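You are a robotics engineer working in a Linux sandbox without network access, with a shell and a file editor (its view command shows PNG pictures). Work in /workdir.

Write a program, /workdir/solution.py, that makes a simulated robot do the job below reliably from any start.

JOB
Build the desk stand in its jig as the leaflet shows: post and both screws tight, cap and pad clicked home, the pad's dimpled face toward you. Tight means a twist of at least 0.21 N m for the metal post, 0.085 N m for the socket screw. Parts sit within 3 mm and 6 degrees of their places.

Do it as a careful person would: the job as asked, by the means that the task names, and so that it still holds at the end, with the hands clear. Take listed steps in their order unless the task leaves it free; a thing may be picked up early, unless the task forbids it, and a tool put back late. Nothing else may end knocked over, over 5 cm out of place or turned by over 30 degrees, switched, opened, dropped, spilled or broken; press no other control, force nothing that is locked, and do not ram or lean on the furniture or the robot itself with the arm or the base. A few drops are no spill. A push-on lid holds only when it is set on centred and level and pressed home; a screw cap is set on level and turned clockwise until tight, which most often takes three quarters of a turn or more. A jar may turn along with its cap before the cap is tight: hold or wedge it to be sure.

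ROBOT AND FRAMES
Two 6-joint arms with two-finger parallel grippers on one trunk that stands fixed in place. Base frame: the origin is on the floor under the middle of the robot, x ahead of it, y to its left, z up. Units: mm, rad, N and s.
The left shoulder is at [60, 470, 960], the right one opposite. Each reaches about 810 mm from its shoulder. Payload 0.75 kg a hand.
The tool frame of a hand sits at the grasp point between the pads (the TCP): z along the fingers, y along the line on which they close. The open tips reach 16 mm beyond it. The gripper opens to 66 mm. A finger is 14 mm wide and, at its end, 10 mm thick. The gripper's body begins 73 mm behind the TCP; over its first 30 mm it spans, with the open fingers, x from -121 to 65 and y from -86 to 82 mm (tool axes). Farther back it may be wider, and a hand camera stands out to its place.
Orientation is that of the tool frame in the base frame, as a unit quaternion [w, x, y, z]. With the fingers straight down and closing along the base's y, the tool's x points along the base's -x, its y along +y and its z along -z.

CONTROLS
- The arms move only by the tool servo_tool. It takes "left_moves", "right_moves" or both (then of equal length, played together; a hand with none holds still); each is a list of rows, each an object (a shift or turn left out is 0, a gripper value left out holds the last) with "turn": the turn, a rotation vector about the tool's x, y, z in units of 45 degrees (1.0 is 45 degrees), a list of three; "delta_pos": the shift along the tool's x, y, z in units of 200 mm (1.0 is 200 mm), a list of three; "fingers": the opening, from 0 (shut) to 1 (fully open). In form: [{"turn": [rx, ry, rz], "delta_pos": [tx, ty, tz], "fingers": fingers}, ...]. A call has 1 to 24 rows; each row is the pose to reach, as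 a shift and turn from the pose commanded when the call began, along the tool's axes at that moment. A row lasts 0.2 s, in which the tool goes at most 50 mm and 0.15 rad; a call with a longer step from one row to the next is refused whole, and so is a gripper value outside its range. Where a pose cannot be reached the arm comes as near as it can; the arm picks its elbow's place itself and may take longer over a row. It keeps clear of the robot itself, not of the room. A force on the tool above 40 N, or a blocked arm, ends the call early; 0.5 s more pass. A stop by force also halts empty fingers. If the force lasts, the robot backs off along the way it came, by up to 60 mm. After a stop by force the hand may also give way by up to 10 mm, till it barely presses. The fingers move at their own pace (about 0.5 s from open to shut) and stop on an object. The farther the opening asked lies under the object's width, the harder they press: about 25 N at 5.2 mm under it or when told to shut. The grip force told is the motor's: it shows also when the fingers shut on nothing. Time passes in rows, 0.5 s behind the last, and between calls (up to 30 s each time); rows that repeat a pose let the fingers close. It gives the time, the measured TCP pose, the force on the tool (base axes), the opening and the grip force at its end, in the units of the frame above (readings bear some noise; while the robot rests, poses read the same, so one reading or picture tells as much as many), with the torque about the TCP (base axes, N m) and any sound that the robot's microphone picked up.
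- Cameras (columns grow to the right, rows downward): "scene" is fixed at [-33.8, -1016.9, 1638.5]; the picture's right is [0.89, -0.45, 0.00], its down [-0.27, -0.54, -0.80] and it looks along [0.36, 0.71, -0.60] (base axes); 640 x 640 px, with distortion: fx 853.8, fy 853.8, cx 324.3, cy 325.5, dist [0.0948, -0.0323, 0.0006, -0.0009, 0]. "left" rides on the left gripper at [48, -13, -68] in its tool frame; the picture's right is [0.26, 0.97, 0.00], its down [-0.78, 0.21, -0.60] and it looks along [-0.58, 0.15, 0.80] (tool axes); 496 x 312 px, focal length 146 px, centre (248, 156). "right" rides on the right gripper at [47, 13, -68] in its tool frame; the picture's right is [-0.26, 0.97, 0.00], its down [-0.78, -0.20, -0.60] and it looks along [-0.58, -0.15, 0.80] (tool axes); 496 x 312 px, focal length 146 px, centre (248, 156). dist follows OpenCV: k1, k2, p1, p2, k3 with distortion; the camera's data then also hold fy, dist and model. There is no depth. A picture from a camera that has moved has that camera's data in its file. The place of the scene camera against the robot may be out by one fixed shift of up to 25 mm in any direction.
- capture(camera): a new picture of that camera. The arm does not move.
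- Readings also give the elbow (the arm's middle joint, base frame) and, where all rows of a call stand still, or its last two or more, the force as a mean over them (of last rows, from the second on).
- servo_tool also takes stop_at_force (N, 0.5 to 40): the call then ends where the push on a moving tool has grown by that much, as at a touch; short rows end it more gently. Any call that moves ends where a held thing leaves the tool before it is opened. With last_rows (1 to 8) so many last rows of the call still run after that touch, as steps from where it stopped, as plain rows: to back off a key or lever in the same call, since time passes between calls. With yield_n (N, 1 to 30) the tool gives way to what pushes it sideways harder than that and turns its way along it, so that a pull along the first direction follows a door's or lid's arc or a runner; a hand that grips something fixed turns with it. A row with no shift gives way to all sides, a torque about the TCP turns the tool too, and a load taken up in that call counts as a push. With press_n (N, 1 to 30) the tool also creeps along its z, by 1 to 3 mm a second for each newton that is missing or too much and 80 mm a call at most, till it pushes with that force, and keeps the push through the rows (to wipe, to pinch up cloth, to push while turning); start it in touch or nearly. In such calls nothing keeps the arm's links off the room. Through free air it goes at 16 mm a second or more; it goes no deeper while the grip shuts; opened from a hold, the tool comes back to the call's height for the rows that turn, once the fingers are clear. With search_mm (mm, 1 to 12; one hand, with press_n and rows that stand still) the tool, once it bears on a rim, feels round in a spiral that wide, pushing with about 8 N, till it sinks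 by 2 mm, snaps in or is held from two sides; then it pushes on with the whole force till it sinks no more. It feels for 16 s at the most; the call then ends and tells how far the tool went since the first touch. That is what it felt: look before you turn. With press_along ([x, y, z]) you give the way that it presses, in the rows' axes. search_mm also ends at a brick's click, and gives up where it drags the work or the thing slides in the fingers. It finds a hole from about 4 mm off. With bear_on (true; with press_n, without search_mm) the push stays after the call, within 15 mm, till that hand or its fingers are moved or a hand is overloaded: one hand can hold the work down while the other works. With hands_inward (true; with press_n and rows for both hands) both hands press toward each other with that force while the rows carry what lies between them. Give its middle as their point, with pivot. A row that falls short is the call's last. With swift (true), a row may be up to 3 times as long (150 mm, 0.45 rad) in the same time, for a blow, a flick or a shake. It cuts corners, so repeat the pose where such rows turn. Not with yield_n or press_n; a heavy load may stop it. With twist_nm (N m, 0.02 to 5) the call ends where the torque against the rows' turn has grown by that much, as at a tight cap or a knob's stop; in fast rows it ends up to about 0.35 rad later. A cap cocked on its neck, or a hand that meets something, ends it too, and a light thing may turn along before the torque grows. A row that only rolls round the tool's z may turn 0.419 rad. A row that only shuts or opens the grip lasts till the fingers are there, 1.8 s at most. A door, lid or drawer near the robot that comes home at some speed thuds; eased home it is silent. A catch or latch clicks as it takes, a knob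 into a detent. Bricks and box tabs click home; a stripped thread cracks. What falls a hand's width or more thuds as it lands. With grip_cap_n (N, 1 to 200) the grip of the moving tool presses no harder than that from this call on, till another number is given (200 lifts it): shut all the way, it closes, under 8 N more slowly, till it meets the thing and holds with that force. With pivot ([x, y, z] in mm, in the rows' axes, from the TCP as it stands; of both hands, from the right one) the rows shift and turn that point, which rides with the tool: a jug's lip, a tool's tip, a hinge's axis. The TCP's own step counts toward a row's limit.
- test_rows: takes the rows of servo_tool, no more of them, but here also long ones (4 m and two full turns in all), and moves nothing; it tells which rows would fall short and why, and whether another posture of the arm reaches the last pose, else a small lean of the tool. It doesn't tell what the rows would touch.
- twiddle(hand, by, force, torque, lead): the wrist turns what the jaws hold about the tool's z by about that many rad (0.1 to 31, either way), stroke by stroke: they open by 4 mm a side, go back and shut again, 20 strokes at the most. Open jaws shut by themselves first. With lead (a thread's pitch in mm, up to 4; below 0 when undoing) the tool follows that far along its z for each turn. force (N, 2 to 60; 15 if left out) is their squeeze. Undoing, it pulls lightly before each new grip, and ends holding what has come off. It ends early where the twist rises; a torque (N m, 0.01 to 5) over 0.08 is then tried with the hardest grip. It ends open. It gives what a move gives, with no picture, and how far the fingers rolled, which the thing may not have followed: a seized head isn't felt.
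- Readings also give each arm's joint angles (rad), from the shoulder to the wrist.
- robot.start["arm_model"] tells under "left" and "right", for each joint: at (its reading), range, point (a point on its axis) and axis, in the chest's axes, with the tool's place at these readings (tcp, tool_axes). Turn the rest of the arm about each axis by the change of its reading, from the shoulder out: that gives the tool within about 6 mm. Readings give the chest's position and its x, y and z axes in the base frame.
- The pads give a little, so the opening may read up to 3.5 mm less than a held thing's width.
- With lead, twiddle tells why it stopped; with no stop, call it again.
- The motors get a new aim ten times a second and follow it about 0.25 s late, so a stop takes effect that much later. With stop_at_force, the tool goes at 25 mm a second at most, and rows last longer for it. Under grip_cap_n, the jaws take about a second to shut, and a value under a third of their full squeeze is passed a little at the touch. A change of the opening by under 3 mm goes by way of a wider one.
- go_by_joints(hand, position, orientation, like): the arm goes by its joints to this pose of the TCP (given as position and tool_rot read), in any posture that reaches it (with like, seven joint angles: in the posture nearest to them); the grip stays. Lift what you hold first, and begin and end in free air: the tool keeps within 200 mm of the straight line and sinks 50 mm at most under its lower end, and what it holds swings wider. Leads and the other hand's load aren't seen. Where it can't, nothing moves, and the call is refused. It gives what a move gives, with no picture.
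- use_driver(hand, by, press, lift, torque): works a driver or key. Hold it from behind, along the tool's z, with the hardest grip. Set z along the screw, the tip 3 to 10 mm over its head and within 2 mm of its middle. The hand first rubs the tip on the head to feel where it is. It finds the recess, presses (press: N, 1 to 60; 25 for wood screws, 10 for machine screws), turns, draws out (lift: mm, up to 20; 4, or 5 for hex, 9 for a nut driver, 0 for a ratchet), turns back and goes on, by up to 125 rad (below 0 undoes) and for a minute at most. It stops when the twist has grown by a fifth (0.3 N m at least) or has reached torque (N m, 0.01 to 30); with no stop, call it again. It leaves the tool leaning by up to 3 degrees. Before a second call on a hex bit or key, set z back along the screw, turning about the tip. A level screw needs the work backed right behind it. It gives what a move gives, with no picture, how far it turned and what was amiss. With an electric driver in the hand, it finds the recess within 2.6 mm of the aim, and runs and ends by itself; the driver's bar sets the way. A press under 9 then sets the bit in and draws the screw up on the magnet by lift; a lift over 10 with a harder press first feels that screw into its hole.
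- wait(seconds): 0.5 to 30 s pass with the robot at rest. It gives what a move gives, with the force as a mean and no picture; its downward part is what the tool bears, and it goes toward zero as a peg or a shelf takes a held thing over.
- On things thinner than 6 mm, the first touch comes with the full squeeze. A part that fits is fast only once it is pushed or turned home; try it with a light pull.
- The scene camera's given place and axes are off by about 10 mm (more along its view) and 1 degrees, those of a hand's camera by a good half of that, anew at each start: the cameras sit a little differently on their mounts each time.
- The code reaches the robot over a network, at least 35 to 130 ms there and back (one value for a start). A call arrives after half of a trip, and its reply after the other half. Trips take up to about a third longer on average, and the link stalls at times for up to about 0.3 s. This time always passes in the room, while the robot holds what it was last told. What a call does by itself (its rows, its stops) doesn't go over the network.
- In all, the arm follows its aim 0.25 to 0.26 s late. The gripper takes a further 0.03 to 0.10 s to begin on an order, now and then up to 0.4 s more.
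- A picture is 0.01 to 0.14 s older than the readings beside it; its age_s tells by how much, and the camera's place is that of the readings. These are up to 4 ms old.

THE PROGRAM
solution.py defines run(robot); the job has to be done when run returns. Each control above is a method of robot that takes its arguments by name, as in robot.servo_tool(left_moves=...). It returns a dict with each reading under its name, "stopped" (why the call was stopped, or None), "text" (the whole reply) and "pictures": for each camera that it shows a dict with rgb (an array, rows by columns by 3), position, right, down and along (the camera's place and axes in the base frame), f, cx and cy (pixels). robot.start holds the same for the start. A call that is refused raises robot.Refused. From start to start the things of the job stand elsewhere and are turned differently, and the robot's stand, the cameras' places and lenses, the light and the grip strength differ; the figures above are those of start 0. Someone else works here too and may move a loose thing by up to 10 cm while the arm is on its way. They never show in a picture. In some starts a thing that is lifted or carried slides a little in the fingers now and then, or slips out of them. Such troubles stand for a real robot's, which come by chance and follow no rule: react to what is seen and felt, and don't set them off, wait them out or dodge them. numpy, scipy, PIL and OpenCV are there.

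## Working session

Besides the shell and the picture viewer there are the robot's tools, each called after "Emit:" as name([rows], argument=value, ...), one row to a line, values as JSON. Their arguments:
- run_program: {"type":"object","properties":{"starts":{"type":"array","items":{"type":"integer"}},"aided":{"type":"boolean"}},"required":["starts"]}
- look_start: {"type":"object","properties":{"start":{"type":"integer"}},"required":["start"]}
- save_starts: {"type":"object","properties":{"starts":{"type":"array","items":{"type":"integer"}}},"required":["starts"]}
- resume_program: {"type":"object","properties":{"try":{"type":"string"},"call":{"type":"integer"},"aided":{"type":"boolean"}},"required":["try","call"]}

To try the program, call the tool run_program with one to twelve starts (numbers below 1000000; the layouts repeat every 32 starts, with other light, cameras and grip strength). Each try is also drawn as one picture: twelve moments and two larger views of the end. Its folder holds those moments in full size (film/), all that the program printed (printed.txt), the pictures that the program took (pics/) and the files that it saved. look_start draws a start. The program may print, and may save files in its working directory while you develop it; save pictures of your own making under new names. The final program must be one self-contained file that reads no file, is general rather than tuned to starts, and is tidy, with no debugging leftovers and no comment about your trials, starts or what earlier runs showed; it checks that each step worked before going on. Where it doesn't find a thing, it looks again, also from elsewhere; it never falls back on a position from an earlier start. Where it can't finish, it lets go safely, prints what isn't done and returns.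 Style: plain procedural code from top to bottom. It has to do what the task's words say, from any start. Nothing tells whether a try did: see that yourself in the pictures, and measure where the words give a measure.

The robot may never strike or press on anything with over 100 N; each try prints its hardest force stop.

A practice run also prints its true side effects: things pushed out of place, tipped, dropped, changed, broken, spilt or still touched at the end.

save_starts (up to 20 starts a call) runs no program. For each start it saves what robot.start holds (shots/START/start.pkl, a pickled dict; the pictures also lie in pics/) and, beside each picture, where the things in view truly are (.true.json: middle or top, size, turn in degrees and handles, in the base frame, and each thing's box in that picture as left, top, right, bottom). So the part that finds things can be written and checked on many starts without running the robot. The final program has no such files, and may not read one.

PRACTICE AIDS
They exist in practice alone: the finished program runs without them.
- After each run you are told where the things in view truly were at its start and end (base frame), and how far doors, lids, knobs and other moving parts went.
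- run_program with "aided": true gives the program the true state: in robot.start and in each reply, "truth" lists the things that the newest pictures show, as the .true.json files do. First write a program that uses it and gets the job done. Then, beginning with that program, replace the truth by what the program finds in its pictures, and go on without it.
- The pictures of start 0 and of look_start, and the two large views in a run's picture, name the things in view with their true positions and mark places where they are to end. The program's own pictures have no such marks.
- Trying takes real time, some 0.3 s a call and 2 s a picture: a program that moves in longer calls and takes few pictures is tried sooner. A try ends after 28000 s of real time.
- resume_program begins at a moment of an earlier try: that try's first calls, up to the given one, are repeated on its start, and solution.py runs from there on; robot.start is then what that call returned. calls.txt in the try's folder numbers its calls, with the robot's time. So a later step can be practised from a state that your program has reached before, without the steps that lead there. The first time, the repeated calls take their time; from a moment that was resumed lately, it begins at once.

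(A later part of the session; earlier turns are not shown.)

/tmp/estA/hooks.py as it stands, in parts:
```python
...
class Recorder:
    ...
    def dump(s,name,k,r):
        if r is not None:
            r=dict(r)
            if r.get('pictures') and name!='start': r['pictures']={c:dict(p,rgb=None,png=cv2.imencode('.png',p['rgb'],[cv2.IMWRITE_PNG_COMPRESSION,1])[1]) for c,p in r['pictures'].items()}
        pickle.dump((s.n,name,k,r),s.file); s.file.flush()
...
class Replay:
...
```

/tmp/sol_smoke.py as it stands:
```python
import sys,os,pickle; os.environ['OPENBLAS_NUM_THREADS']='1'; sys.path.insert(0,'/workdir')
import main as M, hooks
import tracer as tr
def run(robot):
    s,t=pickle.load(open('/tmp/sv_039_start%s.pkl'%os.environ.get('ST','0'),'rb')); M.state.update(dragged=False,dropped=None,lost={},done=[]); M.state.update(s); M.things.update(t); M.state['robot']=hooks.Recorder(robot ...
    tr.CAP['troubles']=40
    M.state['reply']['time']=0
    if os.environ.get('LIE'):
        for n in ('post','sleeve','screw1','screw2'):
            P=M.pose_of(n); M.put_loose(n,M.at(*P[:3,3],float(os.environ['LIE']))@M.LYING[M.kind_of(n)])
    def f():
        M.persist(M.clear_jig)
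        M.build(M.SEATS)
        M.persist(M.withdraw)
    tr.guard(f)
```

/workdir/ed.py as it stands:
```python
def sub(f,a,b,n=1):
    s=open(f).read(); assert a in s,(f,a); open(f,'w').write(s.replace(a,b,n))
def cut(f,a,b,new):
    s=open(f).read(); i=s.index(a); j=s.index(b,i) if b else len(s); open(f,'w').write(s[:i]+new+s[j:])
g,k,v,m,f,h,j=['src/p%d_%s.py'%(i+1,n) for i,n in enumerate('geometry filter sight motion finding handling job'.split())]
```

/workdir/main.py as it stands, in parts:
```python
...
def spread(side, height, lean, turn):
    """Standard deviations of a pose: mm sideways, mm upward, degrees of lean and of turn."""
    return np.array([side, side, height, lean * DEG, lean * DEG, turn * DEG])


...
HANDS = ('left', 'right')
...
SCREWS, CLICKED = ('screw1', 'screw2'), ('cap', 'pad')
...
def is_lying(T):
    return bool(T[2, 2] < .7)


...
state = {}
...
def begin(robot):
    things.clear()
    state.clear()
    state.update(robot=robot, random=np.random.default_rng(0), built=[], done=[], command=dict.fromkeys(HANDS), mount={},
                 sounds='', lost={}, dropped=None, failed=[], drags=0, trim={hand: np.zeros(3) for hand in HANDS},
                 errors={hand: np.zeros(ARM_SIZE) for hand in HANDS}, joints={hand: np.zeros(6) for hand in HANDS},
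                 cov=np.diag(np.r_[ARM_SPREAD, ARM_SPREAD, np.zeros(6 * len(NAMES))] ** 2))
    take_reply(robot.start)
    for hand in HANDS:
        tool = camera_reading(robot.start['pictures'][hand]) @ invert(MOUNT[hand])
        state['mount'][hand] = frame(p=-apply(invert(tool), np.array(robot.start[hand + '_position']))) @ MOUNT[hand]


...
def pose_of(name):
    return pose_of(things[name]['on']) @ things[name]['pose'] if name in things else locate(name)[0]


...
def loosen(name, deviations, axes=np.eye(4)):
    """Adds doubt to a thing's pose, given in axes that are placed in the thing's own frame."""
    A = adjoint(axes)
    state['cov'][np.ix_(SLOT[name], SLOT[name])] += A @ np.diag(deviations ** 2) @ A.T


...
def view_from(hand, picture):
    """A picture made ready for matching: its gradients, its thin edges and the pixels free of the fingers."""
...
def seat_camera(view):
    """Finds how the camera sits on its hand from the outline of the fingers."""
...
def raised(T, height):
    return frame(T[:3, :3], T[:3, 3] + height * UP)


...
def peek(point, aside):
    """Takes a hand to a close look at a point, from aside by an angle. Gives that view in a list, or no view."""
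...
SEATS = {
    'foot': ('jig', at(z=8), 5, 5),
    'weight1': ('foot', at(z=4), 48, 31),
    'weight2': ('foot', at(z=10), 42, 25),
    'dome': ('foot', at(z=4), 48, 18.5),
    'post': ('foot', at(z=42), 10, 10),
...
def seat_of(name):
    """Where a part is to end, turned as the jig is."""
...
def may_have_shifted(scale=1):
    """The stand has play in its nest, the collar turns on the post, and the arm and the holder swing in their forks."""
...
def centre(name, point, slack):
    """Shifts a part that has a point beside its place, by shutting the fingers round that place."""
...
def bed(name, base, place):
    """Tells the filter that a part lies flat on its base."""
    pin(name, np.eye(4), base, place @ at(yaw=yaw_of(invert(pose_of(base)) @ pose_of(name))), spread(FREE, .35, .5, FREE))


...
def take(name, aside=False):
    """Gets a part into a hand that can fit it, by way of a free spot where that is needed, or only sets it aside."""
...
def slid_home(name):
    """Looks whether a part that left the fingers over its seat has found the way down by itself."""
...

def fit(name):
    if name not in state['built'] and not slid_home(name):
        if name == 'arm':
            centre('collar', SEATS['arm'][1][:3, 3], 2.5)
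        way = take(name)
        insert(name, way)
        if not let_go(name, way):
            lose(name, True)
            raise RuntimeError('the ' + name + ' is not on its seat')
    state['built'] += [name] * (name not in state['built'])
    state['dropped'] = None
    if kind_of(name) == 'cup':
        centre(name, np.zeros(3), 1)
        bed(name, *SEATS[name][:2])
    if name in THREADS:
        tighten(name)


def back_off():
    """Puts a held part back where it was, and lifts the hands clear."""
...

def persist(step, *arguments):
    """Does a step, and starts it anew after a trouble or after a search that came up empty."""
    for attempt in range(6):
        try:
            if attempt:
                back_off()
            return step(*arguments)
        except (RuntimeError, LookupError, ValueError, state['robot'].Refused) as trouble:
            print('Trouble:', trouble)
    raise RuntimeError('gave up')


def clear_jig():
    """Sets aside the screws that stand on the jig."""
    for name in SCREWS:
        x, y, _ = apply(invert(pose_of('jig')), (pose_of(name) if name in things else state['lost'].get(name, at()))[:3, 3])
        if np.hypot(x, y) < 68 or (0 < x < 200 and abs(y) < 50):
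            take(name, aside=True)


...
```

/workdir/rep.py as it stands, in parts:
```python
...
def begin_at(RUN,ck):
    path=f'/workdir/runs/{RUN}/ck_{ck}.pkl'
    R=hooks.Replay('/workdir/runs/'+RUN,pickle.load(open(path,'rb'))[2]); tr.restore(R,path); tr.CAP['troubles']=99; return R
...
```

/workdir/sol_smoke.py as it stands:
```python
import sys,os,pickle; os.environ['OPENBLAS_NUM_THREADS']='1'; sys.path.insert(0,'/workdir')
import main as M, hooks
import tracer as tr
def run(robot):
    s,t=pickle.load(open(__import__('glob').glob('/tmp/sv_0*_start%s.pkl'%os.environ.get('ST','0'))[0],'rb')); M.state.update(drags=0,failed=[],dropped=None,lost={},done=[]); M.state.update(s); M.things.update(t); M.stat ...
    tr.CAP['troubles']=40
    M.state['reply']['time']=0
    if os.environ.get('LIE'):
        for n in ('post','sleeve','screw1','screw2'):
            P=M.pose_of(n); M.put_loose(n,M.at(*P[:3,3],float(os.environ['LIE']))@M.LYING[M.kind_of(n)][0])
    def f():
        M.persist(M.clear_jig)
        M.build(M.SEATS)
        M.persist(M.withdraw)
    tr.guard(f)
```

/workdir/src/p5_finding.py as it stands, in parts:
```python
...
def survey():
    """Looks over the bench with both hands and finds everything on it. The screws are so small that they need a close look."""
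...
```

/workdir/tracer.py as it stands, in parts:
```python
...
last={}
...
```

```bash
cd /workdir; cat > t67.py <<'E'
from rep import *
R=hooks.Replay('/workdir/runs/'+sys.argv[1]); tr.n=lambda:R.n
old=M.bears_out
def bo(name,guess,views,height):
    r=old(name,guess,views,height)
    print(R.n,name,'guess',guess[:3,3].round(),is_lying(guess),r,'last',round(tr.last['bk'][-1],2), pose_of(name)[:3,3].round() if r else '')
    pickle.dump((things,{k:v for k,v in state.items() if k!='robot'},views),open('/tmp/w/bo_%d.pkl'%R.n,'wb'))
    return r
M.bears_out=bo
try:
    M.begin(R)
    for hand in HANDS: seat_camera(view_from(hand,R.start['pictures'][hand]))
    M.survey()
except hooks.Diverged as e: print('div',R.n)
print({n:pose_of(n)[:3,3].round() for n in ('jig',)+tuple(SCREWS) if n in things})
print([(t['name'],t['centre']) for t in R.start['truth'] if 'jig' in t['name'] or 'socket' in t['name']])
E
time python t67.py 057_start136 2>&1 | tail -8 | cut -c1-250; C='(150,20,350,170)' S=3 N=2 python mp.py 057_start136:58 60
```

```text
56 screw1 guess [446. -58. 750.] False True last 0.65 [445. -57. 750.]
60 screw2 guess [320. -13. 760.] True False last 0.37 
60 screw2 guess [320.  -4. 758.] False False last 0.27 
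div 63
{'jig': array([357.,   7., 750.]), 'screw1': array([446., -56., 750.])}
[('socket screw', [327.0, -5.0, 767.0])]
real	0m38.496s
user	0m38.253s
sys	0m0.673s
```

View /workdir/v/a.png

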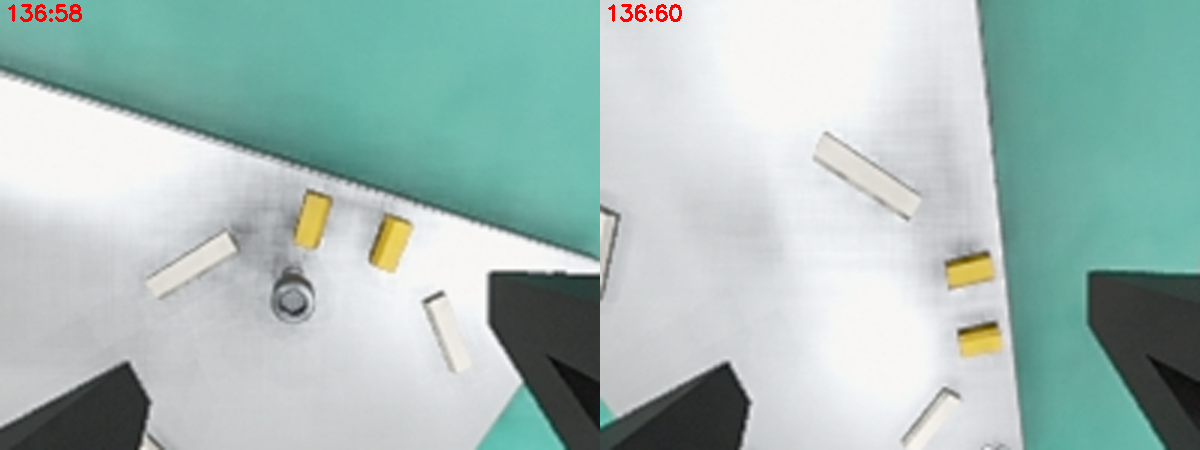

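```bash
cd /workdir; cat > e57.py <<'E'
from ed import *
cut(j,'def persist(','def clear_jig(','''def persist(step, *arguments):
    """Does a step, and starts it anew after a trouble: ten times if the attempts are short, three times if they are long."""
    spent = 0
    while spent < 10:
        began = state['reply']['time']
        try:
            if spent:
                back_off()
            return step(*arguments)
        except (RuntimeError, LookupError, ValueError, state['robot'].Refused) as trouble:
            print(f"Trouble at {state['reply']['time']:.0f} s:", trouble)
        spent += np.clip((state['reply']['time'] - began) / 60, 1, 3.5)
    raise RuntimeError('gave up')


''')
cut(j,'def fit(name):',"        way = take(name)",'''def look_afresh(name):
    """Looks from two sides at the seat that a part has missed, since the attempt may have turned the stand."""
    if 'collar' in state['built']:
        loosen('collar', spread(0, 1, 2, 0))
        bed('collar', *SEATS['collar'][:2])
    may_have_shifted(5)
    for aside in (-.6, .6):
        peek(raised(seat_of(name), SEATS[name][3])[:3, 3], aside)


def fit(name):
    if name not in state['built'] and not slid_home(name):
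        if state['tried'] == name:
            look_afresh(name)
        if name == 'arm':
            centre('collar', SEATS['arm'][1][:3, 3], 2.5)
''')
sub(j,"        way = take(name)\n","        state['tried'] = None\n        way = take(name)\n        state['tried'] = name\n")
sub(k,"lost={}, dropped=None, failed=[], drags=0, trim","lost={}, dropped=None, tried=None, failed=[], drags=0, trim")
E
python e57.py; python build.py; sed -n 1,20p src/p1_geometry.py | cut -c1-200; sed -n 38,62p src/p2_filter.py; grep -n "#" main.py | grep -v "^[0-9]*:# ---" | cut -c1-170; cat sol_full.py; grep -n "Trouble\|state.update\|def restore" -A1 tracer.py | cut -c1-200
```

```text
"""Builds the desk stand of the leaflet in its jig.

The hand cameras are matched against edge models of the parts. One Kalman filter holds the
errors of both arms and the pose of every thing, so a held part and its seat are always
known against each other. Lengths are in mm, angles in rad, poses are 4 x 4 matrices.
"""
import functools
import itertools

import cv2
import numpy as np
from scipy.spatial.transform import Rotation

# ---------------------------------------------------------------- poses

DEG = np.pi / 180
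UP = np.array([0., 0., 1.])
DOWN = np.diag([-1., 1., -1.])
FREE = 1e4


def joints_at(hand, T, rough, deviation):
    """Joint angles that agree best with a pose reading and with rough angles."""
    q = rough
    for _ in range(2):
        F, axes, points, _ = chain(hand, q)
        J = np.c_[np.cross(axes, T[:3, 3] - points), axes].T / READING[:, None]
        miss = np.r_[T[:3, 3] - F[:3, 3], Rotation.from_matrix(T[:3, :3] @ F[:3, :3].T).as_rotvec()] / READING
        q = q + np.linalg.solve(J.T @ J + np.eye(6) / deviation ** 2, J.T @ miss + (rough - q) / deviation ** 2)
    return q


def take_reply(reply):
    state['reply'] = reply
    for hand in HANDS:
        T = frame(Rotation.from_quat(np.roll(reply[hand + '_tool_rot'], -1)).as_matrix(), reply[hand + '_position'])
        set_joints(hand, joints_at(hand, T, np.delete(reply[hand + '_joint angles'], 2), .04 * DEG))
    return reply


def gap_of(hand):
    return state['reply'][hand + '_finger_gap']


def set_joints(hand, q):
91:# A finger in tool axes, y counted outward from its gripping face: the hulls of its two halves, its clear edges.
179:# For keeping clear of them, the thin washers count as thick, and what overhangs reaches down to the table.
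182:# The leaflet and the wall behind it, from the leaflet's lower edge; the shear that sets the leaning leaflet upright.
186:# The other workplaces on both sides of the mat, in the jig's axes.
194:# How the parts lie that can fall over, with their middle over the origin and their top toward x.
335:# The errors of an arm: joint offsets, play in the joints, sag (joint, link that loads it), the camera's seat.
509:# Points on the parts that could be mistaken for what lies under them: whether they are light, and what share of them must show so.
753:        # A held part always shows from the same side, so more views tell nothing new about its distance.
837:# The gripper's rail, its bracket, the hand camera, the mount opposite to it, and the wrist.
1114:# Where the hands look from: x, y, heading and tilt in degrees.
1122:# How the tones (mat, dark, unlike all round it, and a constant) speak for a thing: on its top and round its foot.
1474:# Where a part may be pinched: along it, the fingertips' height on it, its width there, the headings, the cost.
1490:# The same for a part that lies; the fingers only stand beside the arm, to push it over.
1494:# A block that is pinched askew may turn in the fingers as far as its narrow side.
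1496:# Where each part ends: on what, where on it, how far above that its way is free, and where it begins to fit closely.
1519:# How much wider than a part the fingers open: as a rule, and where room is short.
1666:# Where a part is tried on its seat, round by round: strides along the line of sight, where the doubt is greatest, and across it.
2125:# What a threaded part bears on and how far over that it ends, how high the fingertips may hold it, its width there,
2126:# how far it surely turns freely, the torque beyond friction that shows it tight, and how many grips must find that.
import sys,os; os.environ['OPENBLAS_NUM_THREADS']='1'; sys.path.insert(0,'/workdir')
import main as M, hooks
import tracer as tr
def run(robot):
    tr.guard(M.run,hooks.Recorder(robot))
139:def restore(robot,path):
140:    s,t,k=pickle.load(open(path,'rb')); state.clear(); state.update(lost={},done=[],dropped=None,drags=0,failed=[]); state.update(s); things.clear(); things.update(t)
141-    state['robot']=hooks.Recorder(robot,k) if not isinstance(robot,hooks.Replay) else robot
```

```bash
cd /workdir; cat > e58.py <<'E'
from ed import *
sub(j,"        if state['tried'] == name:\n","        if state['tried'] == name and name in things:\n")
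sub(g,"import itertools\n\nimport cv2","import itertools\nimport os\n\n# The matrices are small, so more threads would only cost time.\nos.environ['OPENBLAS_NUM_THREADS'] = '1'\n\nimport cv2")
sub('tracer.py',"drags=0,failed=[])","drags=0,failed=[],tried=None)")
E
python e58.py; python build.py; grep -n "setNumThreads" *.py | head -3; grep -n "print" tracer.py | cut -c1-220; cp sol_smoke.py solution.py; (ST=12 timeout 100 python smoke.py 5000 1500 2>&1 | tail -4 | cut -c1-200) & 
cat > t68.py <<'E'
from rep import *
R=begin_at('057_start146','nylon1'); tr.n=lambda:0
M.travel=lambda hand,T,gap=None: print('travel',hand,T[:3,3].round())
M.park=lambda h:None
class Stop(Exception): pass
M.snapshot=lambda hand:None
M.track_all=lambda v,n:None
M.look_afresh('arm'); print(pose_of('collar').round(2))
E
python t68.py 2>&1 | tail; wait
```

```text
play.py:3:import hooks,cv2,numpy as np,main as M,dbg; cv2.setNumThreads(1)
rec.py:3:import hooks,cv2; cv2.setNumThreads(1)
sv.py:3:import main as M, hooks, dbg, time, sys, cv2; cv2.setNumThreads(1)
4:np.set_printoptions(suppress=True,precision=2,linewidth=220)
12:    print(*a,end=end,file=LOG['f'],flush=True)
13:    if VERB['out']: print(*a,end=end)
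15:def say(*a): print(f"[{n()}]",*a,flush=True); note('##',*a) if not VERB['out'] else None
144:_print=print
146:    note('!!',*a); _print(f'[{n()}]',*a,**k); CAP['troubles']-=1
150:    except Enough as e: note('!! ENOUGH',e); _print('enough',e,n(),len(state['done']))
151:M.print=_p
travel right [405. -89. 942.]
travel right [403. -87. 942.]
[[ -0.1    1.    -0.   406.92]
 [ -1.    -0.1   -0.   -40.21]
 [ -0.     0.     1.   876.27]
 [  0.     0.     0.     1.  ]]
[41] Trouble at 0 s: 'tried'
[41] Trouble at 0 s: 'tried'
[41] Trouble at 0 s: 'tried'
 5 s
```

```bash
cd /workdir; grep -n "tried" main.py | cut -c1-160; grep -n "failed" smoke.py sol_smoke.py | cut -c1-250
```

```text
359:                 sounds='', lost={}, dropped=None, tried=None, failed=[], drags=0, trim={hand: np.zeros(3) for hand in HANDS},
804:    """Tracks a part that swings about the post. Where it shows poorly, a wide swing is tried."""
1670:# Where a part is tried on its seat, round by round: strides along the line of sight, where the doubt is greatest, and across it.
2342:        if state['tried'] == name and name in things:
2346:        state['tried'] = None
2348:        state['tried'] = name
sol_smoke.py:5:    s,t=pickle.load(open(__import__('glob').glob('/tmp/sv_0*_start%s.pkl'%os.environ.get('ST','0'))[0],'rb')); M.state.update(drags=0,failed=[],dropped=None,lost={},done=[]); M.state.update(s); M.things.update(t); M.state['robot']=hook
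```

```bash
cd /workdir; sed -i 's/drags=0,failed=\[\]/drags=0,tried=None,failed=[]/' sol_smoke.py; cp sol_smoke.py solution.py; ST=12 timeout 100 python smoke.py 5000 1500 2>&1 | tail -4 | cut -c1-200; cp main.py solution.py; cp main.py m058.py; rm -rf src_058; cp -r src src_058; python -c "import solution"
```

```text
[819] DRAGGED 1  
 54 s
```

Emit:
run_program(starts=[160,163,164], aided=false)

```text
start 160: the program ran to its end; ended at 2095 s after 1634 calls; force stops 0; side effects: none; picture: runs/058_start160/film.png
truly, at the start (base frame, mm): foot plate middle [363.0, 71.0, 776.0], turned 0.0 degrees; steel weight middle [525.0, 226.0, 769.0], turned -91.0 degrees; steel weight middle [522.0, 131.0, 769.0], turned -91.0 degrees; base dome middle [404.0, 213.0, 766.0], turned 24.0 degrees; grip sleeve middle [627.0, 192.0, 790.0], turned 33.0 degrees; arm collar middle [376.0, -308.0, 765.0], turned -114.0 degrees; swivel arm middle [553.0, -270.0, 766.0], turned 162.0 degrees; pad holder middle [461.0, -293.0, 766.0], turned 103.0 degrees; nylon washer middle [558.0, 54.0, 767.0], turned -90.0 degrees; brass cup washer middle [558.0, -32.0, 769.0], turned -90.0 degrees; nylon washer middle [558.0, 11.0, 767.0], turned -90.0 degrees; brass cup washer middle [558.0, -75.0, 769.0], turned -90.0 degrees; metal post middle [445.0, 314.0, 805.0], turned 137.0 degrees; post cap middle [432.0, -410.0, 757.0], turned -170.0 degrees; sample charging pad middle [585.0, -443.0, 820.0], turned -91.0 degrees; socket screw middle [596.0, 127.0, 759.0], turned -139.0 degrees
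truly, at the end (base frame, mm): foot plate middle [410.0, -45.0, 784.0], turned -90.0 degrees; base dome middle [415.0, -45.0, 778.0], turned -7.0 degrees; grip sleeve middle [416.0, -45.0, 835.0], turned 4.0 degrees; arm collar middle [416.0, -66.0, 892.0], turned -89.0 degrees; swivel arm middle [416.0, -140.0, 908.0], turned -90.0 degrees; pad holder middle [415.0, -201.0, 924.0], turned -91.0 degrees; brass cup washer middle [416.0, -96.0, 908.0], turned 159.0 degrees; nylon washer middle [415.0, -185.0, 907.0], turned -78.0 degrees; brass cup washer middle [415.0, -184.0, 925.0], turned 49.0 degrees; post cap middle [416.0, -45.0, 905.0], turned -127.0 degrees; sample charging pad middle [415.0, -218.0, 981.0], turned -90.0 degrees; socket screw middle [415.0, -184.0, 925.0], turned -178.0 degrees; socket screw middle [416.0, -95.0, 908.0], turned -175.0 degrees; bottom shell middle [385.0, -609.0, 771.0], turned 0.0 degrees; green test lead middle [426.0, 382.0, 752.0]; hex key middle [523.0, -426.0, 770.0], turned -91.0 degrees

start 163: the program ran to its end; ended at 3513 s after 3093 calls; force stops 0; side effects: none; picture: runs/058_start163/film.png
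truly, at the start (base frame, mm): foot plate middle [317.0, 69.0, 776.0], turned -61.0 degrees; steel weight middle [478.0, 196.0, 769.0], turned -88.0 degrees; steel weight middle [481.0, 101.0, 769.0], turned -88.0 degrees; base dome middle [362.0, 226.0, 766.0], turned 138.0 degrees; grip sleeve middle [666.0, 180.0, 790.0], turned -136.0 degrees; arm collar middle [296.0, -354.0, 765.0], turned -107.0 degrees; swivel arm middle [279.0, -94.0, 766.0], turned 77.0 degrees; pad holder middle [324.0, -482.0, 766.0], turned -161.0 degrees; nylon washer middle [543.0, -61.0, 767.0], turned -95.0 degrees; brass cup washer middle [535.0, -147.0, 769.0], turned -95.0 degrees; nylon washer middle [539.0, -104.0, 767.0], turned -95.0 degrees; brass cup washer middle [531.0, -190.0, 769.0], turned -95.0 degrees; metal post middle [561.0, 263.0, 805.0], turned 8.0 degrees; post cap middle [394.0, -341.0, 757.0], turned -92.0 degrees; sample charging pad middle [551.0, -434.0, 820.0], turned -89.0 degrees; socket screw middle [566.0, 106.0, 759.0], turned -64.0 degrees
truly, at the end (base frame, mm): foot plate middle [359.0, -94.0, 784.0], turned -89.0 degrees; base dome middle [365.0, -95.0, 778.0], turned 124.0 degrees; grip sleeve middle [365.0, -94.0, 835.0], turned -163.0 degrees; arm collar middle [365.0, -114.0, 892.0], turned -91.0 degrees; swivel arm middle [365.0, -187.0, 908.0], turned -90.0 degrees; pad holder middle [365.0, -248.0, 924.0], turned -90.0 degrees; brass cup washer middle [364.0, -144.0, 908.0], turned -72.0 degrees; brass cup washer middle [365.0, -232.0, 925.0], turned -79.0 degrees; post cap middle [365.0, -94.0, 904.0], turned -16.0 degrees; sample charging pad middle [496.0, -433.0, 777.0], turned -90.0 degrees; socket screw middle [365.0, -232.0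, 925.0], turned -127.0 degrees; socket screw middle [364.0, -144.0, 908.0], turned 170.0 degrees; purple test lead middle [376.0, 508.0, 752.0]; blue test lead middle [376.0, 420.0, 752.0]; green test lead middle [376.0, 332.0, 752.0]; bottom shell middle [335.0, -659.0, 771.0], turned 0.0 degrees
Trouble at 3164 s: the pad did not go home
Trouble at 3304 s: the fingers missed the pad
Trouble at 3508 s: no grip reaches the pad
Trouble at 3508 s: no grip reaches the pad
Not done: pad

start 164: the program ran to its end; ended at 2338 s after 1859 calls; force stops 0; side effects: none; picture: runs/058_start164/film.png
truly, at the start (base frame, mm): foot plate middle [353.0, 133.0, 776.0], turned -74.0 degrees; steel weight middle [465.0, 225.0, 769.0], turned -90.0 degrees; steel weight middle [465.0, 130.0, 769.0], turned -90.0 degrees; base dome middle [299.0, 303.0, 766.0], turned 90.0 degrees; grip sleeve middle [546.0, 228.0, 790.0], turned 110.0 degrees; arm collar middle [281.0, -232.0, 765.0], turned 91.0 degrees; swivel arm middle [355.0, -373.0, 766.0], turned -76.0 degrees; pad holder middle [451.0, -173.0, 766.0], turned 96.0 degrees; nylon washer middle [538.0, 52.0, 767.0], turned -90.0 degrees; brass cup washer middle [537.0, -34.0, 769.0], turned -90.0 degrees; nylon washer middle [538.0, 9.0, 767.0], turned -90.0 degrees; brass cup washer middle [537.0, -77.0, 769.0], turned -90.0 degrees; metal post middle [607.0, 216.0, 805.0], turned -1.0 degrees; post cap middle [374.0, -493.0, 757.0], turned 37.0 degrees; sample charging pad middle [541.0, -437.0, 820.0], turned -87.0 degrees; socket screw middle [350.0, -9.0, 767.0], turned -101.0 degrees
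truly, at the end (base frame, mm): foot plate middle [360.0, -45.0, 784.0], turned -90.0 degrees; base dome middle [365.0, -44.0, 778.0], turned 61.0 degrees; grip sleeve middle [365.0, -45.0, 835.0], turned 81.0 degrees; arm collar middle [366.0, -65.0, 892.0], turned -90.0 degrees; swivel arm middle [365.0, -138.0, 908.0], turned -90.0 degrees; pad holder middle [365.0, -200.0, 924.0], turned -90.0 degrees; nylon washer middle [365.0, -94.0, 890.0], turned -101.0 degrees; brass cup washer middle [365.0, -94.0, 908.0], turned -62.0 degrees; nylon washer middle [365.0, -182.0, 907.0], turned 105.0 degrees; brass cup washer middle [365.0, -182.0, 925.0], turned 103.0 degrees; metal post middle [366.0, -45.0, 850.0], turned -63.0 degrees; post cap middle [366.0, -45.0, 905.0], turned 123.0 degrees; sample charging pad middle [365.0, -216.0, 981.0], turned -89.0 degrees; socket screw middle [365.0, -183.0, 925.0], turned -63.0 degrees; socket screw middle [365.0, -94.0, 908.0], turned -118.0 degrees; blue test lead middle [376.0, 470.0, 752.0]
Trouble at 436 s: the weight2 slipped out
```

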